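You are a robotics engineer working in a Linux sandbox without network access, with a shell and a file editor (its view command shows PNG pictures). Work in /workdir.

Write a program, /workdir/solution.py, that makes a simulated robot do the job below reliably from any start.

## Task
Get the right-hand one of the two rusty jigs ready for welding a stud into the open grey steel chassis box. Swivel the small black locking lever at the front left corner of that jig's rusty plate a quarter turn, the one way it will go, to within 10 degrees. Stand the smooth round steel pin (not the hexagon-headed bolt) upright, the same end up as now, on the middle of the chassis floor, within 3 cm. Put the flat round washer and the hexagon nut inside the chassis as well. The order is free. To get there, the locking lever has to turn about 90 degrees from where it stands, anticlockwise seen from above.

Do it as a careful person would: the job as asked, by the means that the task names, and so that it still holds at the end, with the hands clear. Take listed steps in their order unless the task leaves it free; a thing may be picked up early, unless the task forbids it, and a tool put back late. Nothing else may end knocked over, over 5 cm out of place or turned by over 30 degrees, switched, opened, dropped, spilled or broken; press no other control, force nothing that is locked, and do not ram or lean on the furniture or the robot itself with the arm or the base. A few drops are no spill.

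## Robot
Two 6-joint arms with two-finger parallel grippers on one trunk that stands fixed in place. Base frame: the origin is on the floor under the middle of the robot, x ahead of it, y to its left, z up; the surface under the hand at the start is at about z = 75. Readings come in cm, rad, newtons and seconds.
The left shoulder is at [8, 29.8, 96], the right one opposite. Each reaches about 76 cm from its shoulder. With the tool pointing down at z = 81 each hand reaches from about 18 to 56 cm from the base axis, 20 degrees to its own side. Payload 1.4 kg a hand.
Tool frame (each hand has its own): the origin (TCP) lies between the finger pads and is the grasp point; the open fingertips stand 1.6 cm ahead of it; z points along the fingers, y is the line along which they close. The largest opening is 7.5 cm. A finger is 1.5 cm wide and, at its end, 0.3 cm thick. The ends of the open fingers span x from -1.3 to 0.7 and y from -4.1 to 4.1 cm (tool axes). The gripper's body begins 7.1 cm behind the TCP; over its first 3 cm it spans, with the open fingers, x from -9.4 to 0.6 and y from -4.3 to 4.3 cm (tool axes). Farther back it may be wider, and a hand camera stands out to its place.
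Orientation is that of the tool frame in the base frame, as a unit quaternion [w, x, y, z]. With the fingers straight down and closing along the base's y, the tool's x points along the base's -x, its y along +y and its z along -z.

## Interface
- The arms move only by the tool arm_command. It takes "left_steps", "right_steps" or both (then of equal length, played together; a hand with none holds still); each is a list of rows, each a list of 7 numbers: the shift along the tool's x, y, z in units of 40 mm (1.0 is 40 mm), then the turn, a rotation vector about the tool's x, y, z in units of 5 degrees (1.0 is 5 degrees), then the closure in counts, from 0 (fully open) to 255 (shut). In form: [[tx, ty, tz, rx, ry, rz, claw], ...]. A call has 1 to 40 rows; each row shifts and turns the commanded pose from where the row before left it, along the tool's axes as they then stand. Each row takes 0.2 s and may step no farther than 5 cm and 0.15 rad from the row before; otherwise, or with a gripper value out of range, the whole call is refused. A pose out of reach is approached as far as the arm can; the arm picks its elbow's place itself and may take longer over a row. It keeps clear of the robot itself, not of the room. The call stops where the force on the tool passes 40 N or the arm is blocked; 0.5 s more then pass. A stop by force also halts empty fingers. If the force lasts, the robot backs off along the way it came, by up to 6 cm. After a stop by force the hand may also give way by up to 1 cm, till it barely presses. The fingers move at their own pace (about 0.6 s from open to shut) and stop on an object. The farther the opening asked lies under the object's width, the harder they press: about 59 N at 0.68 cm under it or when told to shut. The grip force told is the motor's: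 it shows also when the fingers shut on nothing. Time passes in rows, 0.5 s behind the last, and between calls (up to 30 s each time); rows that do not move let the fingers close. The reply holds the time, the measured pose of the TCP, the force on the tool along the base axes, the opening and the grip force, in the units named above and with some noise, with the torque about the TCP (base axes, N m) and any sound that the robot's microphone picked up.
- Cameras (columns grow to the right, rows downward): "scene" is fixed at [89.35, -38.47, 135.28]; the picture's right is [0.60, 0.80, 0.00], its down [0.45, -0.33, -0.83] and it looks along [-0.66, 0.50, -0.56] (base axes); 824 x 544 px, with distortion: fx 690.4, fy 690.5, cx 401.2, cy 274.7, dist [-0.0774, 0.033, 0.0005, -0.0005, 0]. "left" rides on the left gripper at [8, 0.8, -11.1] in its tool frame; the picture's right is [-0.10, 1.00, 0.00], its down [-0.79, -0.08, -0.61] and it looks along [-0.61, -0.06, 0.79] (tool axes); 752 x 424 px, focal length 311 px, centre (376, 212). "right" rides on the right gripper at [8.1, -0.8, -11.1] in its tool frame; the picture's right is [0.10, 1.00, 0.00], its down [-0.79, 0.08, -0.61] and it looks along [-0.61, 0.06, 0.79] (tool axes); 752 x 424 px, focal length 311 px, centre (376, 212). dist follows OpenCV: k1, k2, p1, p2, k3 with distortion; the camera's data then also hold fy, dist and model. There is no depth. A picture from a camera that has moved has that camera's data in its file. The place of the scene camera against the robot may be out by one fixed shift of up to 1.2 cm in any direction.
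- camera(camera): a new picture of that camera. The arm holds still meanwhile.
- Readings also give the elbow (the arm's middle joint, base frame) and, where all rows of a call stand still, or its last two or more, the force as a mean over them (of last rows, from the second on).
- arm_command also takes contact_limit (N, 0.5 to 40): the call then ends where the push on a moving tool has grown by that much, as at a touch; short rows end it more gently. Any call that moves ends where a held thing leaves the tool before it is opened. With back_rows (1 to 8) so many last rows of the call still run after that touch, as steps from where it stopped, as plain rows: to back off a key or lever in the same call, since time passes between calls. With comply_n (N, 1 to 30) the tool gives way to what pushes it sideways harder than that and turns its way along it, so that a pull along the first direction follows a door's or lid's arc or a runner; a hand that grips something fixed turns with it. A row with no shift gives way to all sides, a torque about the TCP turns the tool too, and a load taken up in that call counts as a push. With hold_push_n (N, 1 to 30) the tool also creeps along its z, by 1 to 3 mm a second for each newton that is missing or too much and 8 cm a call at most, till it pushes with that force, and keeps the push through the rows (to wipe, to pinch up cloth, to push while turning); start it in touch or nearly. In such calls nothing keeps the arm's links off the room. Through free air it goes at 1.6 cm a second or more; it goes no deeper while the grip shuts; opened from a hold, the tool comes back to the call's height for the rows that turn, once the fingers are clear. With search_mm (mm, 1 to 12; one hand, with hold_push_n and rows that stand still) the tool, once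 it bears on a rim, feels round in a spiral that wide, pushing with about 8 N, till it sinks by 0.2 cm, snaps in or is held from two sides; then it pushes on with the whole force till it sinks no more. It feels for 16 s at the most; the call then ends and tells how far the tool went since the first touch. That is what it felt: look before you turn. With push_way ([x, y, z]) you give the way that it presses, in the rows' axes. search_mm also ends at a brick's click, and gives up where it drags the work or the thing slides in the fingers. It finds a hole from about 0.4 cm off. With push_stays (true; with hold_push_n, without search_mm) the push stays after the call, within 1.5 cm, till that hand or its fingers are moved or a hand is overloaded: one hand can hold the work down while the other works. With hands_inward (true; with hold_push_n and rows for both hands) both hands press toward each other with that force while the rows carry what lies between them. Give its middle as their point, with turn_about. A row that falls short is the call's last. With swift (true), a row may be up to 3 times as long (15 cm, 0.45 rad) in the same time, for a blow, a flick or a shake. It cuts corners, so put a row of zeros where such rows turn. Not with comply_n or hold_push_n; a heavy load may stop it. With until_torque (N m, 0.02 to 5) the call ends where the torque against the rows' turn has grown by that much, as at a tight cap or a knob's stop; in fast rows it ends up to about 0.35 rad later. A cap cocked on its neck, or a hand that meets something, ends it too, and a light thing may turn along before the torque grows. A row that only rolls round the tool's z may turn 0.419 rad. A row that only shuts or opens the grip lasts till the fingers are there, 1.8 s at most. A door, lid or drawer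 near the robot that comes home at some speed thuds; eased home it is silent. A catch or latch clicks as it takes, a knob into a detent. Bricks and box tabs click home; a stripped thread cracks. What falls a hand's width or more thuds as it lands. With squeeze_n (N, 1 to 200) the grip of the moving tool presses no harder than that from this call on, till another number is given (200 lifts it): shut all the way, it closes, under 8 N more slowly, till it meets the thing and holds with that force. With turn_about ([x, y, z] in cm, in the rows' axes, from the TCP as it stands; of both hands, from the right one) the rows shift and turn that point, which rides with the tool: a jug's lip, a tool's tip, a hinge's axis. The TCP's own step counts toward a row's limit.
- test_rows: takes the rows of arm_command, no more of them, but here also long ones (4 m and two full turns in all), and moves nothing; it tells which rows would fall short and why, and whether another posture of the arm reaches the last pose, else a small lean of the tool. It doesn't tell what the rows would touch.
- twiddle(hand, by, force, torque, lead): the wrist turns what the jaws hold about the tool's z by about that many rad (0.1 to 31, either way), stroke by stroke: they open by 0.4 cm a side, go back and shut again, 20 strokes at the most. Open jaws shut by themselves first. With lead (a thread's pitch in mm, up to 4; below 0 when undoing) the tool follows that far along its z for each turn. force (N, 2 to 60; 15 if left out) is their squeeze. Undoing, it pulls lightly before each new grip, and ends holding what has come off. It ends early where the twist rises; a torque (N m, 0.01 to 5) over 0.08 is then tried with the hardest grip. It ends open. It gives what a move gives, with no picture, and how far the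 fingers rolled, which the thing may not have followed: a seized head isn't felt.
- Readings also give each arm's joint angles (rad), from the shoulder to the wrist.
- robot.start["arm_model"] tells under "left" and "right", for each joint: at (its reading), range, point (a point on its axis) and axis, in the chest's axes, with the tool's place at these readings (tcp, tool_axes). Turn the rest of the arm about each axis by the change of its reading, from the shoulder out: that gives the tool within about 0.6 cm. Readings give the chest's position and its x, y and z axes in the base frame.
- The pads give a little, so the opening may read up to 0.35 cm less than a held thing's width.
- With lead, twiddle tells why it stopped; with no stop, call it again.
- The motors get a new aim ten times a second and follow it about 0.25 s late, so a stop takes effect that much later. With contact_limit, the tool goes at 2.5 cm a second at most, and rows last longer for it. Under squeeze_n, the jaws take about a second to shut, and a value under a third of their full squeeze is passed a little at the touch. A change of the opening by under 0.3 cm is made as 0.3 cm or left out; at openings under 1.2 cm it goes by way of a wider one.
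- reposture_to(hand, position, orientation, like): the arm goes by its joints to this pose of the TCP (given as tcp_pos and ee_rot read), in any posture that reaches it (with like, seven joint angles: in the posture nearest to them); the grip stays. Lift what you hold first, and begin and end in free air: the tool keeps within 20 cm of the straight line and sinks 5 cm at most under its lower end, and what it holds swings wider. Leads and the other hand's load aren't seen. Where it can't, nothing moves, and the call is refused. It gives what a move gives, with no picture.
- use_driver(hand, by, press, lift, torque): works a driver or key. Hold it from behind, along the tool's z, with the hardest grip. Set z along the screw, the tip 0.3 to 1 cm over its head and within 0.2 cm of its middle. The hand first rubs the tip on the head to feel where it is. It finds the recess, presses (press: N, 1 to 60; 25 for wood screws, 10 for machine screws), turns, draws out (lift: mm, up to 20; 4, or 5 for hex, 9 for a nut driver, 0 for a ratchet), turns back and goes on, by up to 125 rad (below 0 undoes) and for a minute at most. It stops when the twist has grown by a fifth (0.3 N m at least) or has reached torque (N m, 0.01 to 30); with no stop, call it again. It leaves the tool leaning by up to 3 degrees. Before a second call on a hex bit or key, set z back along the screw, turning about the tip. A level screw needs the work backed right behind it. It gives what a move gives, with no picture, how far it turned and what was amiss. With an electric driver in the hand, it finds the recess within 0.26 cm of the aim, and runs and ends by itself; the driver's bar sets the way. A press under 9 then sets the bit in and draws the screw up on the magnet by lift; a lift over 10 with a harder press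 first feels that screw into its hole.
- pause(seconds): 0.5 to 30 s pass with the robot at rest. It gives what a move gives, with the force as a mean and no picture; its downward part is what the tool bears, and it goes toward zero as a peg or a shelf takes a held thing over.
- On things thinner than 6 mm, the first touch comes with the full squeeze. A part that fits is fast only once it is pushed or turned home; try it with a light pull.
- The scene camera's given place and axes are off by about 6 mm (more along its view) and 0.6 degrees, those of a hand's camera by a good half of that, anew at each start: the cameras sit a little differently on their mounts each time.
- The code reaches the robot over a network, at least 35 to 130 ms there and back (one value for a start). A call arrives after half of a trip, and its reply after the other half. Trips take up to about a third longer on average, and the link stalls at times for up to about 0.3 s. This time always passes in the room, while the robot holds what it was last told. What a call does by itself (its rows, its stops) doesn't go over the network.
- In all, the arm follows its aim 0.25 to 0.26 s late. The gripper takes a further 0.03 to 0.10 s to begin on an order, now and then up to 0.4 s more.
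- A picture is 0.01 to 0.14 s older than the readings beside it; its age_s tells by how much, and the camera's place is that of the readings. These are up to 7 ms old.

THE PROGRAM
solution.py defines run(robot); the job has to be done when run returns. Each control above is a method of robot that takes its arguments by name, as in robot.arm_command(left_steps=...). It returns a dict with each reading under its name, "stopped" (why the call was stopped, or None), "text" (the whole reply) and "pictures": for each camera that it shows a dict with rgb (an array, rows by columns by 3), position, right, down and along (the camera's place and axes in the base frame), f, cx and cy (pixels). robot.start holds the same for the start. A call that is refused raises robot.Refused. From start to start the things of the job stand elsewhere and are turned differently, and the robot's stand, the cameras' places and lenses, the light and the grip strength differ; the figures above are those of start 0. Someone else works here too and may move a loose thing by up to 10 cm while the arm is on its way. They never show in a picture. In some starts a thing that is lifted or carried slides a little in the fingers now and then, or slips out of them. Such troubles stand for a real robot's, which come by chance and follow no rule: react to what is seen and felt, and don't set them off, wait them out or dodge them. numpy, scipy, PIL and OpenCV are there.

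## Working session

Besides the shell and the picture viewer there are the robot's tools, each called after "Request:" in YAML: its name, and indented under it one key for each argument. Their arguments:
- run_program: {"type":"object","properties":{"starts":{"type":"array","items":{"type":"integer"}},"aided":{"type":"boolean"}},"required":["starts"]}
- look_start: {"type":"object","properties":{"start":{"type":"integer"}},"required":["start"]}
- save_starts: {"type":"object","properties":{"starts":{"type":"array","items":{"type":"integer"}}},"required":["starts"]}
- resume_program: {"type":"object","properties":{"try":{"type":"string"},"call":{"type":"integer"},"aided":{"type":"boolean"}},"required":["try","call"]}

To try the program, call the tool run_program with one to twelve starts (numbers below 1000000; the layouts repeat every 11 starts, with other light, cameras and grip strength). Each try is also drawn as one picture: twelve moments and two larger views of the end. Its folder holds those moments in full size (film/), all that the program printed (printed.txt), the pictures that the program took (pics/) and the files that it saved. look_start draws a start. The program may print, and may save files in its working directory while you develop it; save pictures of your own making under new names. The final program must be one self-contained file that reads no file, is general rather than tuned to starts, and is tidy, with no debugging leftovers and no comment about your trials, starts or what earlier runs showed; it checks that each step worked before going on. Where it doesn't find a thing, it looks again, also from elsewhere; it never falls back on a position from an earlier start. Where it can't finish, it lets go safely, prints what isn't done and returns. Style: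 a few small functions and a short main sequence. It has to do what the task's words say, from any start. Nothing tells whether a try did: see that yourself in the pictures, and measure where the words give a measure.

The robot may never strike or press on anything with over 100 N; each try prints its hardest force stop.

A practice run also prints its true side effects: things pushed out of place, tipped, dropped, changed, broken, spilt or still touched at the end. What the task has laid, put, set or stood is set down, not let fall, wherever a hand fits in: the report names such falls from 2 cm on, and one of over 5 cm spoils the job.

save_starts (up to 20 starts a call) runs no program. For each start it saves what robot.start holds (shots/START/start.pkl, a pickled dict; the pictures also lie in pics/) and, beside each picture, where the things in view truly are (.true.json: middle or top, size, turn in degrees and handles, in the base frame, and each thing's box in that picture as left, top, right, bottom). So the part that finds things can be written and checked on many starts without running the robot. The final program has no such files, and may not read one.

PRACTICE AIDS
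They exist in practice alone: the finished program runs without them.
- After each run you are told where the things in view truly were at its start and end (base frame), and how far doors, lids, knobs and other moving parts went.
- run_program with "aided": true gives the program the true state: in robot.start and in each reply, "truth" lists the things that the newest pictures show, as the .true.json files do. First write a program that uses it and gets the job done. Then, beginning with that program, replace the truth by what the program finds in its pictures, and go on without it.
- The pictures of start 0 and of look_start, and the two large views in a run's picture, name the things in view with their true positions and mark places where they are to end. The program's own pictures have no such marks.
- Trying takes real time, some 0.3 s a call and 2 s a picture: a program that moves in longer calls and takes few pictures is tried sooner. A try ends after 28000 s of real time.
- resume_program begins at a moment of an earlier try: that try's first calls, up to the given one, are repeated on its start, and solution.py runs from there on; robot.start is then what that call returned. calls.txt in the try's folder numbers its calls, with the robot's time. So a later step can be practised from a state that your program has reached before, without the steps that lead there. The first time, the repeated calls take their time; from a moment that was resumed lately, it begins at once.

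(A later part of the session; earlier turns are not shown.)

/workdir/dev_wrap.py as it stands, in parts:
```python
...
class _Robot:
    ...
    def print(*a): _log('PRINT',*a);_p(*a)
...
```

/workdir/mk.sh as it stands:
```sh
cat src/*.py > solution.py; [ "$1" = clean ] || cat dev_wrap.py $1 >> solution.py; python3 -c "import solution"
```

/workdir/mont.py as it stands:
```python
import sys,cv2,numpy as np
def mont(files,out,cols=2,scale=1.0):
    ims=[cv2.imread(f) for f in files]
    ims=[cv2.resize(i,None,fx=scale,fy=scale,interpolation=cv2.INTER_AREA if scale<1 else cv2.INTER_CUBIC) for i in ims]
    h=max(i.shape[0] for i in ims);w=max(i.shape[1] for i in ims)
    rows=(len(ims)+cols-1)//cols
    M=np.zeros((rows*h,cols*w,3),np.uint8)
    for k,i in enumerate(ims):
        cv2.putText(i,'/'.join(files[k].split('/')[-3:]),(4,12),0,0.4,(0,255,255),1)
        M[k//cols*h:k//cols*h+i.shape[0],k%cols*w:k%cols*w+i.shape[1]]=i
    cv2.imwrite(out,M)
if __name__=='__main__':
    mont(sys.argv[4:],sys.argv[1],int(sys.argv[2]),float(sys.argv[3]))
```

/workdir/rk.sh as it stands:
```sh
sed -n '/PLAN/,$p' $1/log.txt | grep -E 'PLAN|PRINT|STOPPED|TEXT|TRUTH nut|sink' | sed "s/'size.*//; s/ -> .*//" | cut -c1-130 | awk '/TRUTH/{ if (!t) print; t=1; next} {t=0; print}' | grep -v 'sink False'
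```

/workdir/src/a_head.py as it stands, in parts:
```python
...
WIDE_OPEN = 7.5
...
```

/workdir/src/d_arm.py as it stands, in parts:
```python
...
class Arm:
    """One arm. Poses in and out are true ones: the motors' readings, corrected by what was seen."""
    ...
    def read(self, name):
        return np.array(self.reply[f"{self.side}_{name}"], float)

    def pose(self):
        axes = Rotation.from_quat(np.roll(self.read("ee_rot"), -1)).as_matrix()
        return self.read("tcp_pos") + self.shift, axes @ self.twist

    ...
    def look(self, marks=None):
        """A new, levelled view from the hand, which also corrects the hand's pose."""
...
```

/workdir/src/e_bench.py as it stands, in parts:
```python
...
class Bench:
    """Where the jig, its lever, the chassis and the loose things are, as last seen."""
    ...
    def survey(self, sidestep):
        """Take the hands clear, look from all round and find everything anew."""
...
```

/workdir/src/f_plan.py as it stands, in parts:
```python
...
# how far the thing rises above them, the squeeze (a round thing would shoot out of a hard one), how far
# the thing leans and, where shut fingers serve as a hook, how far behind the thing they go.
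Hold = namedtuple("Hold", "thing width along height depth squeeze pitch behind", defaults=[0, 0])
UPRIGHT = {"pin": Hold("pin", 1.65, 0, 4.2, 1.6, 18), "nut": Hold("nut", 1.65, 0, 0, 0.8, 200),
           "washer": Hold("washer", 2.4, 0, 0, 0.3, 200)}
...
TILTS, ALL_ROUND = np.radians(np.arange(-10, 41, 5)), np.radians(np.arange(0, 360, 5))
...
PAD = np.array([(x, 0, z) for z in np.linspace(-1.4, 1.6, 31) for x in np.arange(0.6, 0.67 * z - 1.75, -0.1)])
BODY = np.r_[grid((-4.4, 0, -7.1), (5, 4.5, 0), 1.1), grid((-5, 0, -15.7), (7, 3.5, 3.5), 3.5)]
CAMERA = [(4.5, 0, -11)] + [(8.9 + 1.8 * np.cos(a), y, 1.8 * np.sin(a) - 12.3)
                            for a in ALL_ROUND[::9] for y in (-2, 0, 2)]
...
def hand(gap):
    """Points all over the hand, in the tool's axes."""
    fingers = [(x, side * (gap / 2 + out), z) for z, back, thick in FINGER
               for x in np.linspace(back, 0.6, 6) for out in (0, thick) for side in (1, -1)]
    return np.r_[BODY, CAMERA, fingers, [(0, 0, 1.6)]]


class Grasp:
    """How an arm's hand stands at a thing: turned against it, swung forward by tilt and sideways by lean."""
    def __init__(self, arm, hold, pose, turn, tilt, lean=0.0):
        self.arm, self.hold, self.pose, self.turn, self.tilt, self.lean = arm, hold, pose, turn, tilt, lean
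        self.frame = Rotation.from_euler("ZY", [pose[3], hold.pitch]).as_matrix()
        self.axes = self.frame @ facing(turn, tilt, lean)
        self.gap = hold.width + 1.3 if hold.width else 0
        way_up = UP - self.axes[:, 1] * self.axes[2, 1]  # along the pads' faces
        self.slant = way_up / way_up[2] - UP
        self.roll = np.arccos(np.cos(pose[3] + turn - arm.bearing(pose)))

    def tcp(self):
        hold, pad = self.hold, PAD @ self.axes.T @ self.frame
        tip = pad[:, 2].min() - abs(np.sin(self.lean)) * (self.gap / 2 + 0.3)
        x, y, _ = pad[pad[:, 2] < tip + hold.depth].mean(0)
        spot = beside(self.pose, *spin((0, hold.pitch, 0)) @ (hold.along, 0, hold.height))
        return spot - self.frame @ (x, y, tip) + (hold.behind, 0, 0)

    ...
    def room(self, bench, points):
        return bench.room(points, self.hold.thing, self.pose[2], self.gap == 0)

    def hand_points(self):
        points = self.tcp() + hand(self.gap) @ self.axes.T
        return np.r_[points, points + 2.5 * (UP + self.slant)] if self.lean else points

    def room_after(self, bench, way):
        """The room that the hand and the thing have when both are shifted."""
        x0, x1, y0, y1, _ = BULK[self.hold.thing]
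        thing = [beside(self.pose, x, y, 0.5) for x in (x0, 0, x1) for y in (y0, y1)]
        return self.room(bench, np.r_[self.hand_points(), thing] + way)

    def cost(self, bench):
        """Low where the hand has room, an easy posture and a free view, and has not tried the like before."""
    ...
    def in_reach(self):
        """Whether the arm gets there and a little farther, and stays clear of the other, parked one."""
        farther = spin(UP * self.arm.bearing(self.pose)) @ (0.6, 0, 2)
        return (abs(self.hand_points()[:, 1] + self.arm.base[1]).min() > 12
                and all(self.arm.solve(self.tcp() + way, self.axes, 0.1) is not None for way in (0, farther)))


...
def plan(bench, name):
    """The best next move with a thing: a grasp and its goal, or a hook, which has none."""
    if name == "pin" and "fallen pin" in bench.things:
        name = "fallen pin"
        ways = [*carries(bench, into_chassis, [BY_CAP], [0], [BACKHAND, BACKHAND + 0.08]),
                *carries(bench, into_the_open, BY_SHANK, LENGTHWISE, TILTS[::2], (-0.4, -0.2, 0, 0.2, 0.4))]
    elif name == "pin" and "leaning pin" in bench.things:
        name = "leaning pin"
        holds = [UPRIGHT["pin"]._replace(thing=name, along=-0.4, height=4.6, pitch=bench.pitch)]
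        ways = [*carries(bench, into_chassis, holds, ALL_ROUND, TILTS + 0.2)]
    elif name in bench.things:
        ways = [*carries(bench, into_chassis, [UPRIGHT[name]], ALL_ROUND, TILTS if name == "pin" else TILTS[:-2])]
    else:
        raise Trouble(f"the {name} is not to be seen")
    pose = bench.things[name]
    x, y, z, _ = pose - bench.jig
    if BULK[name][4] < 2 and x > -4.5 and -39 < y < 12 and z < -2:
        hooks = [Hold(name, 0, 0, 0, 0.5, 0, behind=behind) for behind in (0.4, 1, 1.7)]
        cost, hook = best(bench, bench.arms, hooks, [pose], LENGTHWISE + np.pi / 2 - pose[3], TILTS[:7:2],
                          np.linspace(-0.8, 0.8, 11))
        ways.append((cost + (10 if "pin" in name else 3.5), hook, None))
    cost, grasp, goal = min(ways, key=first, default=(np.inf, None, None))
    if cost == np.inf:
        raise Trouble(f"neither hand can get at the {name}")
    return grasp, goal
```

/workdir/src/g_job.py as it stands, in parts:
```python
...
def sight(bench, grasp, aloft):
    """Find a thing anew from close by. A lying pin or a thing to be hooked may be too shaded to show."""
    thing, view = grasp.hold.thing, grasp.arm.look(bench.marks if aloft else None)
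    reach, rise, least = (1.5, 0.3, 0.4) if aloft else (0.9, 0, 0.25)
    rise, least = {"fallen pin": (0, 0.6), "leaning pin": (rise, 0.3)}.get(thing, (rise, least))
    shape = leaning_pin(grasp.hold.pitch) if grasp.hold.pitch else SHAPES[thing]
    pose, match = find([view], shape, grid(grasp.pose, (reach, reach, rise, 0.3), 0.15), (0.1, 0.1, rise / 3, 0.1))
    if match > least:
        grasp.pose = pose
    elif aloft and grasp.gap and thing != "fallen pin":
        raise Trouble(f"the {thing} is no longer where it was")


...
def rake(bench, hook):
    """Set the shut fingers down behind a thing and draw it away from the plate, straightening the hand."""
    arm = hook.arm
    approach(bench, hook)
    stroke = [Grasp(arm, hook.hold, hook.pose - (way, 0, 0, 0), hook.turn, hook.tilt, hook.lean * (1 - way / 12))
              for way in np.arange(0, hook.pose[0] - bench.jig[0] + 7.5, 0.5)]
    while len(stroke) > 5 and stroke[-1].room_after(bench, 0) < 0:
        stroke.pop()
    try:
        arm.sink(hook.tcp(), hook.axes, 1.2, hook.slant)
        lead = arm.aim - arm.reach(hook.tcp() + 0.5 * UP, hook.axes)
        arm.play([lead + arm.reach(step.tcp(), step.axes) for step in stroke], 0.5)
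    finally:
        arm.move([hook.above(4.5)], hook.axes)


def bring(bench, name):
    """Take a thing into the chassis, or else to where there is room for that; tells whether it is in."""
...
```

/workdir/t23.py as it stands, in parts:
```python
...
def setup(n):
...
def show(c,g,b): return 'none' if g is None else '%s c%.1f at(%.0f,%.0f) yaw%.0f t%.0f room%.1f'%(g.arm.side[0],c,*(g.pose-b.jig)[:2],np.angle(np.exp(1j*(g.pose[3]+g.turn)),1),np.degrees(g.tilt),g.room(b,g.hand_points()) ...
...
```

View /workdir/v/m.png

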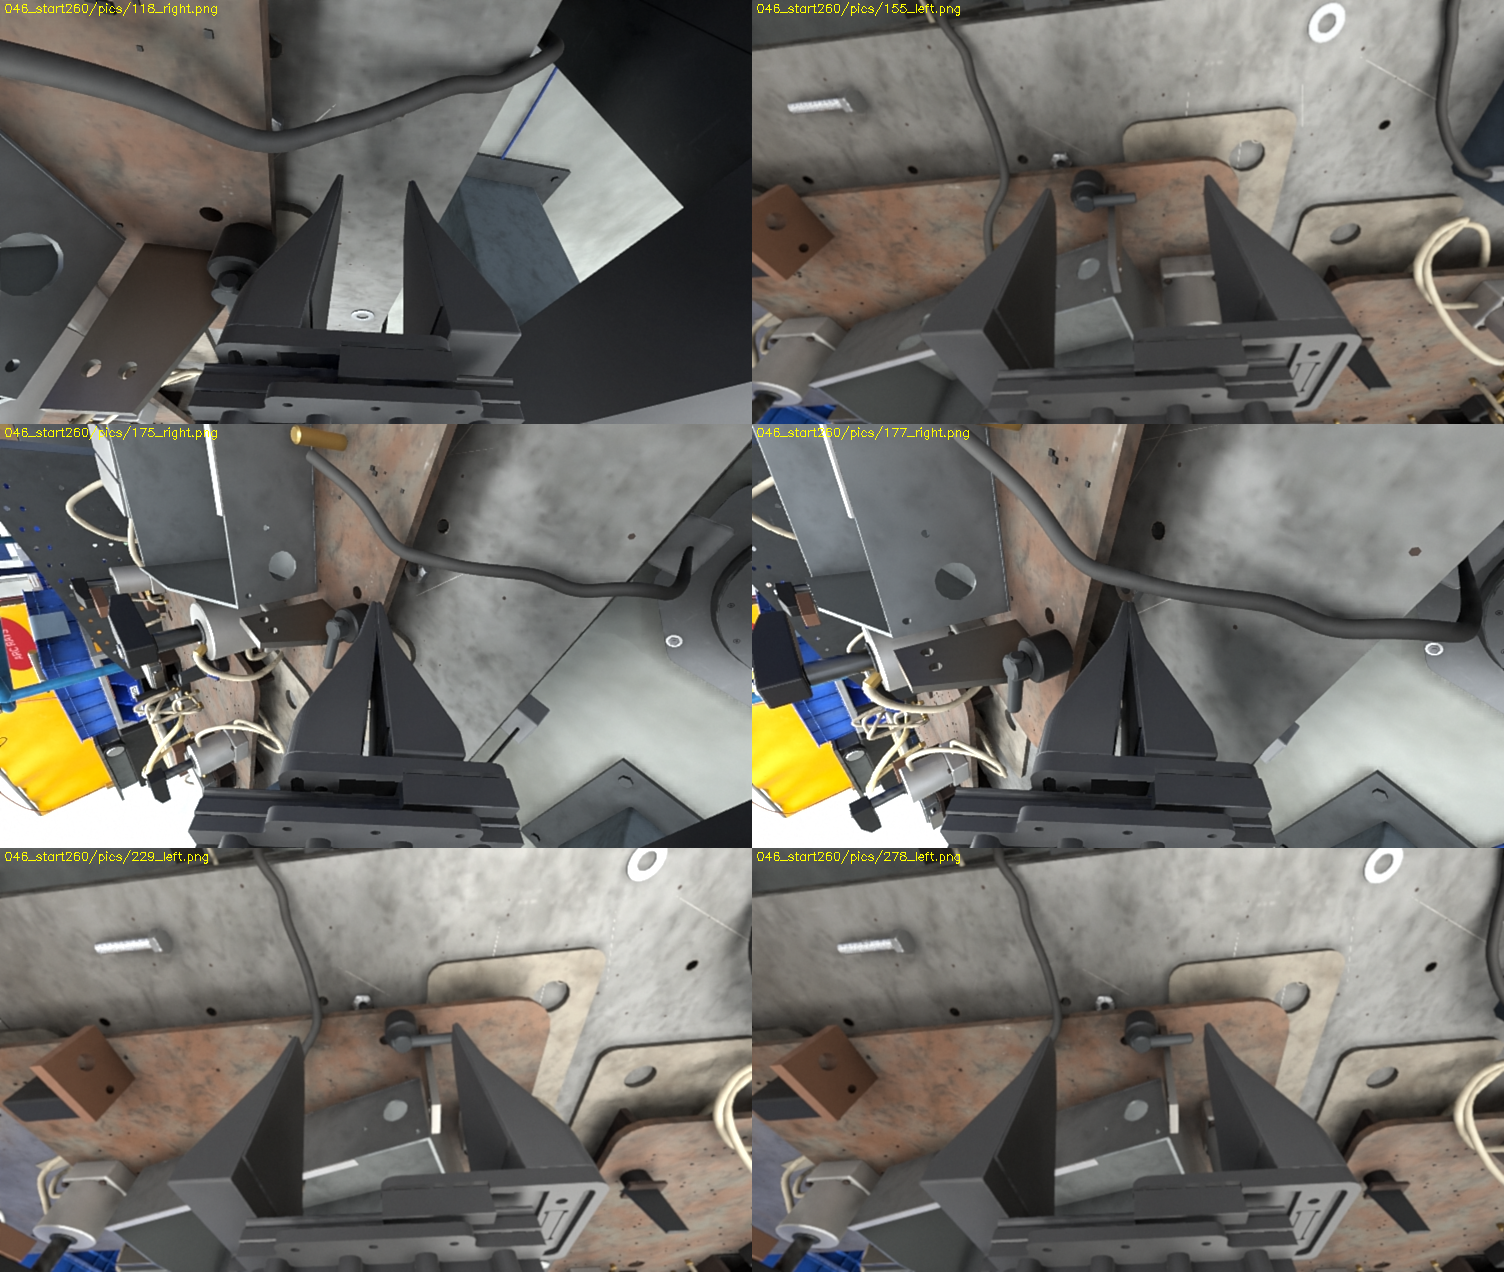

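```bash
cd /workdir; cat > x12.py <<'E'


def _run(robot):
    b=Bench(robot)
    b.last_seen['nut']=np.array([29.5,5,75,0])
    _s=Arm.sink
    def sink(s,*a,**k):
        r=_s(s,*a,**k);robot.camera(camera=s.side);return r
    Arm.sink=sink
    for i in range(2):
        try:
            b.survey(0)
            g,goal=plan(b,'nut')
            if goal: break
            rake(b,g);g.arm.look()
        except Trouble as t: print(t)
E
sh mk.sh x12.py
cat > t44.py <<'E'
from t23 import *
arms,b,T=setup(7)
print(b.jig,b.chassis,arms[1].model['range'].T,arms[1].model['point'],arms[1].model['tcp'])
b.things['pin']=b.chassis+(0,0,.25,0)
p=b.things['nut']=np.array([35.2,4.2,75,0.])
for name,holds in (('pinch',[UPRIGHT['nut']]),('edge pinch',[UPRIGHT['nut']._replace(behind=-0.6)]),('top-.5',[Hold('nut',0,0,0.8,0.2,0,behind=-0.5)]),('h.4',[Hold('nut',0,0,0,0.5,0,behind=0.4)]),('h1',[Hold('nut',0,0,0,0.5,0,behind=1)]),('h1.7',[Hold('nut',0,0,0,0.5,0,behind=1.7)])):
  for a in arms:
    G=[g for g in starmap(Grasp,product([a],holds,[p],ALL_ROUND[::3],np.radians(range(-40,71,10)),np.linspace(-1,1,11) if not holds[0].width else (-.2,0,.2))) if g.roll<2.6]
    G=sorted(((g.room(b,g.hand_points()),g) for g in G),key=first)[::-1]
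    k=0
    for r,g in G:
        if r<-0.8: break
        if g.in_reach():
            P=g.hand_points();i=np.argmin([g.room(b,q[None]) for q in P])
            print(name,a.side,'room %.2f yaw %.0f tilt %.0f lean %.1f roll %.1f'%(r,np.degrees(g.turn),np.degrees(g.tilt),g.lean,g.roll),P[i]-b.jig[:3]);k+=1
            if k>3: break
E
python3 t44.py
```

```text
[34.8  7.3 80.   0. ] [53.1  -4.8  80.    0.31] [[-2.58 -1.54  0.    0.52 -1.54  0.03 -2.06]
 [ 3.02  2.06  0.    3.05  1.54  3.11  2.06]] [[  6.   -30.    -4.09]
 [  8.   -29.99   0.  ]
 [  8.   -29.99   0.  ]
 [ 11.66 -29.96  26.15]
 [ 34.96 -29.83  16.48]
 [ 38.92 -29.81   9.09]
 [ 34.98 -29.86   5.55]] [ 30.6  -29.99  -7.55]
top-.5 left room -0.42 yaw 345 tilt 60 lean 0.0 roll 0.5 [-19.02  -1.65   4.99]
top-.5 left room -0.48 yaw 345 tilt 40 lean 0.0 roll 0.5 [-0.51 -2.99 -0.48]
top-.5 left room -0.59 yaw 345 tilt 40 lean 0.2 roll 0.5 [-0.41 -4.25 -0.69]
top-.5 left room -0.68 yaw 345 tilt 60 lean -0.2 roll 0.5 [ 0.78 -2.31 -0.68]
top-.5 right room -0.42 yaw 345 tilt 60 lean 0.0 roll 1.1 [-19.02  -1.65   4.99]
top-.5 right room -0.48 yaw 345 tilt 40 lean 0.0 roll 1.1 [-0.51 -2.99 -0.48]
top-.5 right room -0.59 yaw 345 tilt 40 lean 0.2 roll 1.1 [-0.41 -4.25 -0.69]
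top-.5 right room -0.68 yaw 345 tilt 60 lean -0.2 roll 1.1 [ 0.78 -2.31 -0.68]
h.4 left room -0.13 yaw 285 tilt 30 lean 0.8 roll 0.6 [-18.92   3.82   7.27]
h.4 left room -0.15 yaw 285 tilt 40 lean 0.8 roll 0.6 [-18.9    3.85   7.25]
h.4 left room -0.17 yaw 270 tilt 20 lean 0.8 roll 0.8 [-0.81 -1.39 -1.23]
h.4 left room -0.29 yaw 255 tilt 10 lean 0.8 roll 1.1 [-0.58 -1.47 -1.11]
h.4 right room 0.02 yaw 105 tilt -10 lean -0.8 roll 1.0 [-1.02 -3.67 -0.96]
h.4 right room -0.05 yaw 90 tilt 10 lean -0.8 roll 0.7 [-0.95 -4.32 -1.11]
h.4 right room -0.13 yaw 75 tilt 30 lean -0.8 roll 0.4 [-18.92 -10.02   7.27]
h.4 right room -0.17 yaw 90 tilt 20 lean -0.8 roll 0.7 [-0.81 -4.81 -1.23]
h1 left room -0.33 yaw 255 tilt 0 lean 0.8 roll 1.1 [-0.61 -3.59 -1.07]
h1 left room -0.33 yaw 240 tilt 0 lean 0.8 roll 1.4 [-0.25 -2.33 -1.07]
h1 left room -0.34 yaw 270 tilt 0 lean 0.8 roll 0.8 [-3.04 -6.56 -0.33]
h1 left room -0.38 yaw 285 tilt 40 lean 0.8 roll 0.6 [-0.78 -0.37 -1.02]
h1 right room -0.26 yaw 75 tilt 40 lean -0.8 roll 0.4 [-5.86 -7.39 -1.94]
h1 right room -0.33 yaw 105 tilt 0 lean -0.8 roll 1.0 [-0.61 -2.61 -1.07]
h1 right room -0.40 yaw 45 tilt 0 lean 0.0 roll 0.1 [ 3.89 -0.61 -1.  ]
h1 right room -0.40 yaw 15 tilt 0 lean 0.0 roll 0.6 [ 4.8  -2.19 -1.  ]
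h1.7 left room -0.33 yaw 255 tilt 0 lean 0.8 roll 1.1 [-0.56 -6.03 -1.07]
h1.7 left room -0.40 yaw 345 tilt 0 lean 0.0 roll 0.5 [ 5.5  -4.01 -1.  ]
h1.7 left room -0.40 yaw 60 tilt 0 lean 0.0 roll 1.8 [ 3.86 -0.05 -1.  ]
h1.7 left room -0.40 yaw 45 tilt 0 lean 0.0 roll 1.5 [ 4.59 -0.61 -1.  ]
h1.7 right room -0.39 yaw 105 tilt 0 lean -0.8 roll 1.0 [-0.91 -0.56 -0.22]
h1.7 right room -0.40 yaw 345 tilt 0 lean 0.0 roll 1.1 [ 5.5  -4.01 -1.  ]
h1.7 right room -0.40 yaw 60 tilt 0 lean 0.0 roll 0.2 [ 3.86 -0.05 -1.  ]
h1.7 right room -0.40 yaw 45 tilt 0 lean 0.0 roll 0.1 [ 4.59 -0.61 -1.  ]<string>:653: RuntimeWarning: Mean of empty slice.
numpy/_core/_methods.py:136: RuntimeWarning: invalid value encountered in divide
  ret = um.true_divide(
```

Request:
resume_program:
  try: "046_start260"
  call: 139
  aided: true

```text
start 260: the program ran to its end; ended at 631 s after 135 calls; force stops 0; side effects: none; picture: runs/047_start260/film.png
truly, at the start (base frame, cm): locking lever middle [34.8, 8.1, 82.6], turned to 0.0 degrees (shut 0.0, open 90.0); stop pin middle [32.6, -11.9, 77.9], turned 155.0 degrees; steel chassis middle [53.1, -4.8, 84.6], turned -72.0 degrees; washer middle [26.5, 25.2, 75.1], turned 120.0 degrees; nut middle [29.5, 5.0, 75.4], turned -33.0 degrees; start box lead middle [26.5, -36.0, 74.4]; left swing clamp rod middle [46.2, 15.0, 87.5], slid to 0.0 (shut 0.0, open 3.0); right swing clamp arm middle [47.6, -27.4, 90.5], turned to 0.0 degrees (shut 0.0, open 90.0); left swing clamp arm middle [48.5, 15.0, 91.7], turned to 0.0 degrees (shut 0.0, open 90.0); right swing clamp rod middle [51.6, -27.4, 87.3], slid to 0.0 (shut 0.0, open 1.2); rear jig near clamp rod middle [52.9, 47.1, 88.3], slid to 0.0 (shut 0.0,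 open 2.5); bolt middle [28.0, -13.2, 75.9], turned -90.0 degrees; foot switch middle [33.6, 49.6, 79.3], turned -90.0 degrees; air tube offcut middle [44.2, -43.8, 75.3], turned -90.0 degrees; rear jig near clamp arm middle [52.9, 49.4, 92.7], turned to 0.0 degrees (shut 0.0, open 90.0); pedal lead middle [25.6, 33.9, 66.1]
truly, at the end (base frame, cm): locking lever middle [34.8, 8.1, 82.6], turned to 0.0 degrees (shut 0.0, open 90.0); stop pin middle [53.2, -5.0, 83.1], turned -177.0 degrees; steel chassis middle [53.1, -4.8, 84.6], turned -72.0 degrees; washer middle [26.5, 25.2, 75.1], turned 120.0 degrees; nut middle [35.6, 4.0, 75.4], turned -36.0 degrees; earth lead middle [25.9, -0.9, 67.6]; bolt middle [28.0, -13.2, 75.9], turned -90.0 degrees; left swing clamp rod middle [46.2, 15.0, 87.5], slid to 0.0 (shut 0.0, open 3.0); left swing clamp arm middle [48.5, 15.0, 91.7], turned to 0.0 degrees (shut 0.0, open 90.0); start box lead middle [26.5, -36.0, 74.4]; right swing clamp arm middle [47.6, -27.4, 90.5], turned to 0.0 degrees (shut 0.0, open 90.0); pedal lead middle [25.6, 33.9, 66.1]; right swing clamp rod middle [51.6, -27.4, 87.3], slid to 0.0 (shut 0.0, open 1.2); air tube offcut middle [44.2, -43.8, 75.3], turned -90.0 degrees; copper offcut middle [6.9, -65.2, 116.2], turned -88.0 degrees; red start button middle [51.1, -54.2, 82.8], slid to -0.0 (shut 0.0, open 0.4)
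truly, parts that move: locking lever turns from 0 (shut) to 90 (open) degrees: 0 at the start, 0 to 0 on the way, 0 at the end; left swing clamp rod slides from 0 (shut) to 30 (open) mm: 0 at the start, 0 to 0 on the way, 0 at the end; right swing clamp arm turns from 0 (shut) to 90 (open) degrees: 0 at the start, 0 to 0 on the way, 0 at the end; left swing clamp arm turns from 0 (shut) to 90 (open) degrees: 0 at the start, 0 to 0 on the way, 0 at the end; right swing clamp rod slides from 0 (shut) to 12 (open) mm: 0 at the start, 0 to 0 on the way, 0 at the end; rear jig near clamp rod slides from 0 (shut) to 25 (open) mm: 0 at the start, 0 to 0 on the way, 0 at the end; rear jig near clamp arm turns from 0 (shut) to 90 (open) degrees: 0 at the start, 0 to 0 on the way, 0 at the end; red start button slides from 0 (shut) to 4 (open) mm: -0 at the start, -0 to -0 on the way, -0 at the end
```

```bash
cd /workdir; cp solution_v3.py solution.py; grep -vE 'align|TRUTH (stop|wash|lock|steel|bolt)|find (JIG|CHASSIS|HANDLE|washer|pin|bolt)' runs/047_start260/log.txt | sed "s/'size.*//" | cut -c1-190 | awk '/PLAN/{p=1} /find nut/{print;next} p{print}' | head -120; ls runs/047_start260/pics | grep png | tr '\n' ' '
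```

```text
 29 find nut [ 43.56 -27.3   79.91   1.18] 0.39 [0.18 0.28 0.01 0.01 0.01 0.37 0.4  0.01 0.01]
 29 find nut [35.24  4.19 74.94  0.35] 0.3 [0.28 0.32 0.07 0.05 0.04 0.01 0.01 0.01 0.01]
 47 find nut [35.17  4.24 75.03  0.43] 0.51 [0.25 0.31 0.03 0.03 0.47 0.51 0.37 0.39 0.03 0.52 0.04 0.01 0.01 0.01 0.01]
 47 PLAN right nut a0.0 b0.4 at [ 0.31 -3.06 -4.97  0.43] yaw105 turn80 tilt-10 lean-0.8 room0.1 cost 7.0 -> None
 49 look right tcp [29.9   3.16 94.47] shift [ 0.24  0.21 -0.07] twist [-0.21  0.52 -2.81]
 50 grip 0.0 -> 0.0 0.1 [29.94  3.01 94.31]
 51   steer [30.06  2.86 85.42] off [-0.11 -0.17 -0.12] [-0.2  0.1 -0.1] F [ 0.  -0.4  1.7]
 52 look right tcp [29.92  2.78 85.39] shift [0.21 0.3  0.02] twist [-1.01  0.23 -3.04]
 52 find nut [34.77  4.05 75.48  0.49] 0.34 
 53   steer [31.56  3.26 79.42] off [-0.19 -0.32 -0.24] [-0.6  0.2  0.1] F [-1.3 -1.8  1. ]
 54   steer [31.56  3.26 79.42] off [-0.05 -0.12 -0.14] [-0.2 -0.  -0.1] F [-1.8 -2.8  2. ]
 55 look right tcp [31.46  2.87 79.12] shift [ 0.17  0.04 -0.14] twist [ 0.46 -0.12 -2.8 ]
 55 find nut [34.74  5.18 74.52  0.19] 0.23 
 56   steer [32.93  3.62 78.04] off [-0.1  -0.14 -0.02] [ 0.1 -0.  -0.1] F [-1.2 -3.3  1.9]
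 57   steer [33.58  3.8  77.38] off [-0.06  0.02 -0.06] [-0.1  0.1  0.2] F [-1.3 -3.   2.2]
 58   steer [34.    3.91 76.96] off [0.16 0.1  0.19] [ 0.5 -0.   0. ] F [-0.9 -3.8  1.9]
 59   steer [34.1   3.94 76.86] off [0.17 0.3  0.26] [ 0.3 -0.6 -0.2] F [-1.3 -3.3  2.3]
 60   press [34.21  4.28 77.1 ] [ 0.  -1.4  3.1]
 61   press [34.17  4.33 77.07] [ 0.4 -1.3  3.1]
 62   press [34.11  4.36 77.07] [0.2 0.  4.1]
 63   press [34.08  4.36 77.05] [ 0.8 -0.3  4.4]
 64   press [33.9   4.49 76.99] [1.  1.2 4.5]
 65   press [33.76  4.54 76.97] [-0.2  1.7  4.6]
 66   press [33.65  4.53 76.93] [0.  0.9 5.5]
 66 sink True
 67 TRUTH nut {'centre': [35.2, 4.2, 75.4], 
 71 look right tcp [29.81  2.74 80.26] shift [ 0.17  0.04 -0.14] twist [-0.21  0.29 -2.62]
 72 grip 0.6 -> 0.59 0.1 [29.8   2.7  80.36]
 75 grip 7.5 -> 7.49 0.0 [19.84 30.02 99.99]
 79 look left tcp [ 20.63   9.32 100.13] shift [0. 0. 0.] twist [1.73 1.05 1.83]
 81 look left tcp [ 21.05  23.77 100.1 ] shift [0. 0. 0.] twist [2.81 0.08 2.13]
 84 look right tcp [20.84 -9.37 99.94] shift [0. 0. 0.] twist [-0.4  -0.13 -2.31]
 86 look right tcp [ 21.22 -23.98  99.99] shift [0. 0. 0.] twist [-0.31 -0.34 -2.43]
 90 look left tcp [ 47.77  -4.55 100.38] shift [ 0.03  0.24 -0.19] twist [ 1.45 -0.27  2.56]
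 92 look left tcp [43.48  5.51 99.69] shift [-0.07  0.15 -0.08] twist [ 1.89 -0.29  2.25]
 95 look right tcp [ 46.7  -14.07  99.84] shift [ 0.04 -0.1  -0.16] twist [-0.41 -0.43 -2.44]
 97 look right tcp [ 43.76  -4.11 100.23] shift [ 0.04 -0.08 -0.05] twist [-0.08 -0.19 -2.61]
 98 find nut [ 35.44 -24.25  75.09   0.77] 0.37 [0.35 0.38 0.15 0.16 0.01 0.01 0.01 0.01 0.01]
 98 find nut [35.15  4.42 75.04  0.42] 0.32 [0.21 0.34 0.29 0.09 0.04 0.01 0.01 0.01 0.01]
100 look left tcp [30.82 29.44 89.61] shift [-0.04  0.11  0.08] twist [ 2.59 -0.65  1.8 ]
102 look left tcp [30.72 19.39 89.33] shift [-0.08  0.14 -0.01] twist [2.73 0.08 2.01]
104 look left tcp [30.67  9.29 89.61] shift [-0.15  0.13  0.01] twist [1.93 0.74 1.84]
105 grip 7.5 -> 7.49 0.0 [30.67  9.3  89.6 ]
109 look right tcp [ 30.85 -22.36  89.29] shift [0.03 0.13 0.08] twist [ 0.04 -0.19 -2.2 ]
111 look right tcp [ 30.9  -12.63  89.21] shift [ 0.06  0.14 -0.02] twist [-0.09 -0.05 -2.11]
113 look right tcp [31.   -2.68 89.39] shift [ 0.13  0.06 -0.14] twist [-0.03 -0.01 -2.32]
114 grip 7.5 -> 7.49 0.1 [30.99 -2.69 89.38]
116 find nut [35.23  4.43 74.93  0.43] 0.54 [0.19 0.3  0.28 0.15 0.25 0.4  0.39 0.53 0.15 0.55 0.04 0.01 0.01 0.01 0.01]
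116 PLAN left nut a0.0 b0.4 at [ 0.44 -3.04 -5.07  0.43] yaw-90 turn245 tilt20 lean0.8 room-0.1 cost 7.8 -> None
118 look left tcp [29.76  4.48 94.26] shift [-0.1  -0.01 -0.26] twist [ 1.04 -1.18  2.66]
119 grip 0.0 -> 0.0 35.8 [29.76  4.5  94.24]
120   steer [29.95  4.76 85.33] off [-0.16 -0.01 -0.07] [-0.1  0.  -0.4] F [-0.3 -0.6  1.6]
121 look left tcp [29.94  4.64 85.15] shift [ 0.05 -0.12 -0.37] twist [ 1.03 -1.47  2.6 ]
121 find nut [34.97  4.64 75.41  0.39] 0.68 
122   steer [31.24  4.96 79.82] off [-0.34  0.27 -0.35] [ 0.9  0.6 -0. ] F [-1.5  0.2  1.7]
123   steer [31.24  4.96 79.82] off [-0.02  0.01  0.04] [-0.4  0.   0.2] F [ 0.4 -0.2 -1.9]
124 look left tcp [31.21  5.06 79.97] shift [ 0.05 -0.03 -0.26] twist [ 1.04 -1.2   2.91]
124 find nut [35.01  4.71 75.24  0.44] 0.74 
125   steer [32.31  5.03 78.64] off [0.02 0.07 0.36] [-0.4 -0.5  0.3] F [-2.2  1.8  1.7]
126   steer [32.91  5.03 78.06] off [ 0.03 -0.18  0.09] [-0.1  0.1 -0.5] F [-0.7  0.9  2.1]
127   steer [33.43  5.03 77.55] off [-0.03 -0.09  0.03] [-0.3 -0.1 -0.3] F [-1.2  2.4  2.7]
128   steer [33.78  5.03 77.21] off [-0.07  0.14 -0.07] [ 0.2  0.2 -0.1] F [-2.   1.2  2.7]
129   steer [34.06  5.03 76.94] off [-0.16 -0.01 -0.1 ] [ 0.4  0.4 -0.2] F [-2.9  3.2  3.7]
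130   steer [34.37  5.03 76.64] off [-0.33 -0.05  0.14] [ 0.4  0.1 -0.5] F [-5.1  3.8  5.6]
130 sink True
131 TRUTH nut {'centre': [35.4, 4.1, 75.4], 
135 TRUTH nut {'centre': [35.6, 4.0, 75.4], 
135 look left tcp [29.57  4.91 81.07] shift [ 0.05 -0.03 -0.26] twist [ 1.22 -0.82  2.84]
135 real 604.44
172_left.png 173_right.png 181_left.png 183_left.png 187_right.png 189_right.png 191_scene.png 193_left.png 195_left.png 199_right.png 201_right.png 204_left.png 206_left.png 209_left.png 214_right.png 216_right.png 218_right.png 225_right.png 228_right.png 231_right.png 244_right.png 248_right.png 257_left.png 259_left.png 262_right.png 265_right.png 267_scene.png 269_left.png 271_left.png 274_right.png 276_right.png 280_left.png 282_left.png 284_left.png 289_right.png 291_right.png 294_right.png 299_left.png 303_left.png 306_left.png 313_left.png 318_left.png 
```

```bash
cd /workdir; rm -rf src_v3; cp -r src src_v3; python3 - <<'E'
def sub(f,a,b):
    s=open(f).read();assert s.count(a)==1,(f,a,s.count(a));open(f,'w').write(s.replace(a,b))
f='src/f_plan.py'
sub(f,"the thing leans and, where shut fingers serve as a hook, how far behind the thing they go.","the thing leans and, where the lower finger serves as a hook, how far behind the thing it goes.")
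sub(f,"return np.r_[BODY, CAMERA, fingers, [(0, 0, 1.6)]]","return np.r_[BODY, CAMERA, fingers + [(0, 0, 1.6)] * (gap < WIDE_OPEN)]")
sub(f,"self.gap = hold.width + 1.3 if hold.width else 0","self.gap = hold.width if hold.behind else hold.width + 1.3")
sub(f,"""        hold, pad = self.hold, PAD @ self.axes.T @ self.frame
        tip = pad[:, 2].min() - abs(np.sin(self.lean)) * (self.gap / 2 + 0.3)
""","""        hold, aside = self.hold, self.gap / 2 if self.hold.behind else 0
        pad = (PAD - (0, aside * np.sign(self.axes[2, 1]), 0)) @ self.axes.T @ self.frame
        tip = pad[:, 2].min() - abs(np.sin(self.lean)) * (self.gap / 2 - aside + 0.3)
""")
sub(f,"self.pose[2], self.gap == 0)","self.pose[2], self.hold.behind > 0)")
sub(f,"hooks = [Hold(name, 0, 0, 0, 0.5, 0, behind=behind) for behind in (0.4, 1, 1.7)]","hooks = [Hold(name, gap, 0, 0, 0.5, 0, behind=behind) for gap in (0, WIDE_OPEN) for behind in (0.4, 1, 1.7)]")
sub(f,"np.linspace(-0.8, 0.8, 11)","np.linspace(-1.12, 1.12, 15)")
f='src/g_job.py'
sub(f,"elif aloft and grasp.gap and thing","elif aloft and not grasp.hold.behind and thing")
sub(f,'''    """Set the shut fingers down behind a thing and draw it away from the plate, straightening the hand."""
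    arm = hook.arm
''','''    """Set a finger down behind a thing and draw it away from the plate.

    A shut hand straightens on the way; an open one has the plate's edge between its fingers and cannot.
    """
    arm, straighten = hook.arm, 0 if hook.gap else hook.lean / 12
''')
sub(f,"hook.lean * (1 - way / 12))","hook.lean - straighten * way)")
E
sh mk.sh x12.py; cat H.py | head -30
cat > t45.py <<'E'
from t23 import *
from multiprocessing import Pool
def one(a):
    n,x,y=a
    arms,b,T=setup(n)
    b.things['pin']=b.chassis+(0,0,.25,0)
    b.things['nut']=b.jig+(x,y,-5,0.);t0=time.time()
    try: g,goal=plan(b,'nut')
    except Trouble as t: return '%s %s'%(a,t)
    k=0
    if not goal:
        st=0 if g.gap else g.lean/12
        k=' '.join('%.1f'%Grasp(g.arm,g.hold,g.pose-(w,0,0,0),g.turn,g.tilt,g.lean-st*w).room_after(b,0) for w in range(0,8))
    return '%s jigx %.0f %s gap %.1f b %.1f lean %.2f | %s | %.0fs'%(a,b.jig[0],show(g.cost(b),g,b),g.gap,g.hold.behind,g.lean,k,time.time()-t0)
import os;print(os.cpu_count())
for s in Pool(2).imap(one,[(n,x,y) for n in (7,9) for x in (0.4,) for y in (-3.1,0,-6,-11,-16,-21,-28)]): print(s,flush=True)
E
timeout 560 python3 t45.py
```

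```text
import glob,pickle,time,sys
exec(''.join(open(f).read()+'\n' for f in sorted(glob.glob('/workdir/src/*.py'))))
np.set_printoptions(precision=2,suppress=True,linewidth=200)
def truthposes(truth):
    T={t['name']:t for t in truth[::-1]};o={}
    if 'locking lever' in T: p=T['locking lever']['pivot'];o['jig']=np.array([p[0],p[1],80,0.])
    for n,k in (('steel chassis','chassis'),('stop pin','pin'),('nut','nut'),('washer','washer'),('bolt','bolt')):
        if n in T:
            t=T[n];c=t['centre'];o[k]=np.array([c[0],c[1],t['foot_top_z'][0],np.radians(t.get('yaw',0)+(90 if k=='chassis' else 0))])
    return o
def full(view,items):
    im=view.rgb[...,::-1].copy()
    for model,pose in items:
        u,d,vis=view.trace(model,np.array([pose]))
        for p in u[0][vis[0]]:
            if abs(p)<2000: cv2.circle(im,(int(p.real*16),int(p.imag*16)),14,(0,0,255),-1,16,4)
    return im
def crop(view,model,pose,S=200,pad=1.4):
    u,d,vis=view.trace(model,np.array([pose]));u=u[0][vis[0]];u=np.c_[u.real,u.imag];c=(u.min(0)+u.max(0))/2;s=int(min(np.ptp(u,axis=0).max()*pad+8,400))
    c=np.clip(c,0,900)
    im=cv2.resize(cv2.getRectSubPix(view.rgb[...,::-1].copy(),(s,s),tuple(map(float,c))),(S,S),interpolation=cv2.INTER_CUBIC)
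    for p in (u-c)*S/s+(S-1)/2:
        if abs(p).max()<2000: cv2.circle(im,tuple((p*16).astype(int)),12,(0,0,255),-1,16,4)
    return im
def sheet(ims,cols,out,scale=1):
    h=max(i.shape[0] for i in ims);w=max(i.shape[1] for i in ims)
    M=np.zeros(((len(ims)+cols-1)//cols*h,cols*w,3),np.uint8)
    for k,i in enumerate(ims): M[k//cols*h:k//cols*h+i.shape[0],k%cols*w:k%cols*w+i.shape[1]]=i
    cv2.imwrite(out,cv2.resize(M,None,fx=scale,fy=scale,interpolation=cv2.INTER_AREA))
def picmap(d):
2
(7, 0.4, -3.1) jigx 35 r c5.0 at(0,-3) yaw75 t10 room0.3 gap 7.5 b 1.0 lean -0.96 | 0.3 0.3 0.3 -0.1 -0.3 -0.6 -1.1 -1.8 | 6s
(7, 0.4, 0) jigx 35 l c5.0 at(0,0) yaw-105 t0 room0.3 gap 7.5 b 1.0 lean 0.96 | 0.3 -0.0 -0.0 -0.1 -1.1 -1.5 -2.0 -2.0 | 5s
(7, 0.4, -6) jigx 35 l c5.3 at(0,-6) yaw-60 t10 room0.1 gap 7.5 b 1.0 lean 0.96 | 0.1 -0.3 -0.4 -0.6 -1.0 -1.4 -1.8 -2.0 | 6s
(7, 0.4, -11) jigx 35 l c2.2 at(0,-11) yaw-90 t0 room0.7 gap 7.5 b 1.7 lean 0.96 | 0.7 0.7 0.4 0.4 -0.0 -0.0 -0.0 -0.9 | 6s
(7, 0.4, -16) jigx 35 r c3.3 at(0,-16) yaw90 t20 room0.6 gap 7.5 b 1.7 lean -0.96 | 0.6 0.7 0.1 0.1 -0.1 -0.4 -0.8 -1.0 | 6s
(7, 0.4, -21) jigx 35 r c2.4 at(0,-21) yaw90 t-10 room0.7 gap 7.5 b 1.7 lean -0.96 | 0.7 0.7 0.1 0.1 -0.2 -0.4 -0.8 -1.1 | 6s
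(7, 0.4, -28) jigx 35 r c4.3 at(0,-28) yaw-90 t0 room0.2 gap 7.5 b 1.7 lean 0.96 | 0.2 0.2 -0.7 -1.1 -1.3 -0.3 -0.0 -0.9 | 6s
(9, 0.4, -3.1) jigx 30 r c5.0 at(0,-3) yaw75 t20 room0.5 gap 7.5 b 0.4 lean -0.80 | 0.5 0.5 -0.2 -1.0 -1.2 -1.7 -2.2 -2.6 | 5s
(9, 0.4, 0) jigx 30 l c5.4 at(0,0) yaw-105 t-10 room0.3 gap 7.5 b 0.4 lean 0.80 | 0.3 -0.5 -1.5 -1.5 -1.5 -1.9 -2.9 -3.9 | 5s
(9, 0.4, -6) neither hand can get at the nut
(9, 0.4, -11) jigx 30 r c5.7 at(0,-11) yaw90 t20 room0.2 gap 7.5 b 0.4 lean -0.80 | 0.2 0.3 0.4 -0.4 -1.4 -2.4 -3.4 -3.9 | 5s
(9, 0.4, -16) jigx 30 r c3.6 at(0,-16) yaw75 t10 room0.5 gap 7.5 b 0.4 lean -0.80 | 0.5 0.6 -0.2 -0.4 -0.9 -1.7 -1.9 -2.6 | 6s
(9, 0.4, -21) jigx 30 r c3.9 at(0,-21) yaw75 t0 room0.4 gap 7.5 b 0.4 lean -0.80 | 0.4 0.6 0.1 -0.4 -0.7 -1.2 -1.7 -2.4 | 6s
(9, 0.4, -28) jigx 30 r c7.5 at(0,-28) yaw90 t-10 room-0.2 gap 7.5 b 1.0 lean -0.80 | -0.2 -0.3 -0.5 -1.3 -1.3 -1.0 -1.5 -1.7 | 6s
```

```bash
cd /workdir; python3 - <<'E'
def sub(f,a,b):
    s=open(f).read();assert s.count(a)==1,(f,a,s.count(a));open(f,'w').write(s.replace(a,b))
f='src/g_job.py'
sub(f,'''    A shut hand straightens on the way; an open one has the plate's edge between its fingers and cannot.
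    """
    arm, straighten = hook.arm, 0 if hook.gap else hook.lean / 12
''','''    A shut hand straightens on the way. An open one reaches deeper, with the plate's edge between its
    fingers, but has room only for a short stroke.
    """
    arm = hook.arm
    length, straighten = (3.5, 0) if hook.gap else (hook.pose[0] - bench.jig[0] + 7.5, hook.lean / 12)
''')
sub(f,"np.arange(0, hook.pose[0] - bench.jig[0] + 7.5, 0.5)]","np.arange(0, length, 0.5)]")
E
cat > x12.py <<'E'


def _run(robot):
    b=Bench(robot)
    b.last_seen['nut']=np.array([29.5,0,75,0])
    _s=Arm.sink
    def sink(s,*a,**k):
        r=_s(s,*a,**k);robot.camera(camera=s.side);return r
    Arm.sink=sink
    for i in range(5):
        try:
            b.survey(0)
            if bring(b,'nut'): break
        except Trouble as t: print(t)
E
sh mk.sh x12.py; ls runs | tail -25; head -c 600 runs/044_start233/calls.txt; grep -c . runs/044_start233/calls.txt
```

```text
039_start234
039_start235
039_start237
039_start238
039_start239
039_start241
040_start233
041_start233
042_start233
043_start233
044_start233
045_start242
045_start243
045_start244
045_start245
045_start246
045_start248
045_start249
045_start250
045_start252
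046_start255
046_start260
046_start265
046_start273
047_start260
1 0.1 s camera
2 0.2 s camera
3 1.5 s arm_command
4 2.9 s arm_command
5 6.3 s arm_command
6 7.4 s arm_command
7 9.8 s arm_command
8 13.2 s arm_command
9 17.1 s arm_command
10 17.2 s camera
11 20.2 s arm_command
12 20.3 s camera
13 22.5 s arm_command
14 26.5 s arm_command
15 26.5 s camera
16 29.7 s arm_command
17 29.7 s camera
18 31.9 s arm_command
19 31.9 s camera
20 41.2 s arm_command
21 41.2 s camera
22 43.8 s arm_command
23 43.8 s camera
24 48.9 s arm_command
25 53.2 s arm_command
26 53.3 s camera
27 55.8 s arm_command
28 55.8 s camera
29 61.8 s arm_command
30 78.8 s arm_command
31 78.8 s c882
```

Request:
resume_program:
  try: "046_start260"
  call: 139
  aided: true

```text
start 260: the program ran to its end; ended at 861 s after 250 calls; force stops 0; side effects: none; picture: runs/048_start260/film.png
truly, at the start (base frame, cm): locking lever middle [34.8, 8.1, 82.6], turned to 0.0 degrees (shut 0.0, open 90.0); stop pin middle [32.6, -11.9, 77.9], turned 155.0 degrees; steel chassis middle [53.1, -4.8, 84.6], turned -72.0 degrees; washer middle [26.5, 25.2, 75.1], turned 120.0 degrees; nut middle [29.5, 5.0, 75.4], turned -33.0 degrees; start box lead middle [26.5, -36.0, 74.4]; left swing clamp rod middle [46.2, 15.0, 87.5], slid to 0.0 (shut 0.0, open 3.0); right swing clamp arm middle [47.6, -27.4, 90.5], turned to 0.0 degrees (shut 0.0, open 90.0); left swing clamp arm middle [48.5, 15.0, 91.7], turned to 0.0 degrees (shut 0.0, open 90.0); right swing clamp rod middle [51.6, -27.4, 87.3], slid to 0.0 (shut 0.0, open 1.2); rear jig near clamp rod middle [52.9, 47.1, 88.3], slid to 0.0 (shut 0.0, open 2.5); bolt middle [28.0, -13.2, 75.9], turned -90.0 degrees; foot switch middle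 [33.6, 49.6, 79.3], turned -90.0 degrees; air tube offcut middle [44.2, -43.8, 75.3], turned -90.0 degrees; rear jig near clamp arm middle [52.9, 49.4, 92.7], turned to 0.0 degrees (shut 0.0, open 90.0); pedal lead middle [25.6, 33.9, 66.1]
truly, at the end (base frame, cm): locking lever middle [34.8, 8.1, 82.6], turned to 0.0 degrees (shut 0.0, open 90.0); stop pin middle [53.2, -5.0, 83.1], turned -177.0 degrees; steel chassis middle [53.1, -4.8, 84.6], turned -72.0 degrees; washer middle [26.5, 25.2, 75.1], turned 120.0 degrees; nut middle [52.6, -12.3, 80.6], turned -101.0 degrees; right swing clamp arm middle [47.6, -27.4, 90.5], turned to 0.0 degrees (shut 0.0, open 90.0); right swing clamp rod middle [51.6, -27.4, 87.3], slid to 0.0 (shut 0.0, open 1.2); left swing clamp arm middle [48.5, 15.0, 91.7], turned to 0.0 degrees (shut 0.0, open 90.0); left swing clamp rod middle [46.2, 15.0, 87.5], slid to 0.0 (shut 0.0, open 3.0); foot switch middle [33.6, 49.6, 79.3], turned -90.0 degrees; bolt middle [28.0, -13.2, 75.9], turned -90.0 degrees; pedal lead middle [25.6, 33.9, 66.1]; steel strip middle [55.4, -41.7, 75.1], turned -72.0 degrees; rear jig near clamp rod middle [52.9, 47.1, 88.3], slid to 0.0 (shut 0.0, open 2.5); rear jig near clamp arm middle [52.9, 49.4, 92.7], turned to 0.0 degrees (shut 0.0, open 90.0); air tube offcut middle [44.2, -43.8, 75.3], turned -90.0 degrees
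truly, parts that move: locking lever turns from 0 (shut) to 90 (open) degrees: 0 at the start, 0 to 0 on the way, 0 at the end; left swing clamp rod slides from 0 (shut) to 30 (open) mm: 0 at the start, 0 to 0 on the way, 0 at the end; right swing clamp arm turns from 0 (shut) to 90 (open) degrees: 0 at the start, 0 to 0 on the way, 0 at the end; left swing clamp arm turns from 0 (shut) to 90 (open) degrees: 0 at the start, 0 to 0 on the way, 0 at the end; right swing clamp rod slides from 0 (shut) to 12 (open) mm: 0 at the start, 0 to 0 on the way, 0 at the end; rear jig near clamp rod slides from 0 (shut) to 25 (open) mm: 0 at the start, 0 to 0 on the way, 0 at the end; rear jig near clamp arm turns from 0 (shut) to 90 (open) degrees: 0 at the start, 0 to 0 on the way, 0 at the end; red start button slides from 0 (shut) to 4 (open) mm: -0 at the start, -0 to -0 on the way, -0 at the end
```

```bash
cd /workdir; sh rk.sh runs/048_start260; sed -n '/PLAN/,$p' runs/048_start260/log.txt | grep -v align | sed "s/'size.*//" | cut -c1-150 | head -28;  ls runs/048_start260/pics | grep png | sed -n 18,24p | tr '\n' ' '; python3 mont.py v/m.png 2 1 $(ls runs/048_start260/pics/*.png | sed -n 19,22p); grep -E 'PLAN|PRINT' runs/039_start233/log.txt | head -6 | cut -c1-140
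```

```text
 47 PLAN right nut a0.0 b1.0 at [ 0.34 -3.09 -5.    0.5 ] yaw90 turn61 tilt10 lean-1.0 room0.5 cost 4.9
 69 sink True
 70 TRUTH nut {'centre': [34.4, 4.6, 75.4], 
 99 PLAN left nut a0.0 b1.7 at [-1.7  -2.77 -4.98  0.24] yaw-105 turn241 tilt10 lean0.8 room0.6 cost 2.4
121 sink True
122 TRUTH nut {'centre': [33.3, 4.3, 75.8], 
151 PLAN right nut a0.0 b1.7 at [-4.04 -2.44 -5.02  0.42] yaw90 turn66 tilt0 lean-0.5 room1.5 cost 0.5
167 sink True
178 TRUTH nut {'centre': [29.3, 4.5, 75.4], 
197 PLAN right nut a0.0 b0.0 at [-5.5  -2.84 -4.92  0.58] yaw98 turn65 tilt10 lean0.0 room0.6 cost 2.7
216 sink True
229 sink True
236 TRUTH nut {'centre': [44.4, -15.3, 93.6], 
246 sink True
247 TRUTH nut {'centre': [52.6, -12.3, 80.7], 
 47 PLAN right nut a0.0 b1.0 at [ 0.34 -3.09 -5.    0.5 ] yaw90 turn61 tilt10 lean-1.0 room0.5 cost 4.9 -> None
 49 look right tcp [30.65  4.32 94.51] shift [0.23 0.22 0.01] twist [-0.14  0.36 -2.77]
 50 grip 7.5 -> 7.45 0.0 [30.64  4.31 94.5 ]
 51   steer [30.69  4.04 88.28] off [-0.1  -0.01 -0.  ] [-0.4 -0.3 -0.1] F [-0.2  0.7  2.9]
 52 look right tcp [30.62  4.03 88.19] shift [ 0.27  0.22 -0.07] twist [-0.    0.21 -2.85]
 52 find nut [34.78  4.   75.51  0.51] 0.41 
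 53   steer [32.48  3.77 82.79] off [-0.16  0.03  0.08] [ 0.1 -0.2  0.4] F [0.8 0.  1.4]
 54 look right tcp [32.2   3.91 82.87] shift [ 0.15  0.33 -0.07] twist [-0.07  0.15 -3.13]
 54 find nut [34.62  5.48 74.93  0.41] 0.28 
 55   steer [34.12  3.77 81.64] off [-0.13 -0.42 -0.36] [-0.7  0.5 -0.3] F [-1.9 -2.8  2.2]
 56   steer [35.49  3.77 80.68] off [-0.09  0.07 -0.01] [ 0.1 -0.2 -0.2] F [-2.3 -3.1  2. ]
 57   steer [36.01  3.77 80.32] off [ 0.    0.02 -0.07] [0.1 0.  0.5] F [-1.5 -1.7  1.4]
 58   steer [36.39  3.77 80.05] off [-0.05 -0.01  0.05] [ 0.  -0.   0.2] F [-1.9 -3.2  2. ]
 59   steer [36.61  3.77 79.9 ] off [-0.06  0.04  0.15] [ 0.2 -0.3  0.1] F [-1.5 -2.7  1. ]
 60   press [36.52  3.89 80.03] [-1.7 -2.9  3.5]
 61   press [36.45  4.   80.02] [-0.6 -2.5  3.8]
 62   press [36.4   4.01 80.01] [ 0.1 -2.6  3.1]
 63   press [36.23  4.06 80.02] [ 0.2 -1.   4.8]
 64   press [36.04  4.13 80.01] [ 1.1 -2.6  3.5]
 65   press [35.86  4.19 80.03] [1.6 0.  2.5]
 66   press [35.65  4.29 80.  ] [1.  0.3 4.3]
 67   press [35.47  4.32 79.97] [1.3 0.1 4.6]
 68   press [35.41  4.31 79.95] [1.5 0.3 4.2]
 69   press [35.15  4.32 79.97] [ 1.4 -0.5  5.5]
 69 sink True
 70 TRUTH nut {'centre': [34.4, 4.6, 75.4], 
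 73 grip 7.5 -> 7.45 0.1 [32.61  3.69 83.71]
 76 grip 7.5 -> 7.49 0.0 [19.77 30.04 99.98]
225_right.png 228_right.png 230_right.png 247_right.png 258_left.png 260_left.png 263_right.png grep: runs/039_start233/log.txt: No such file or directory
```

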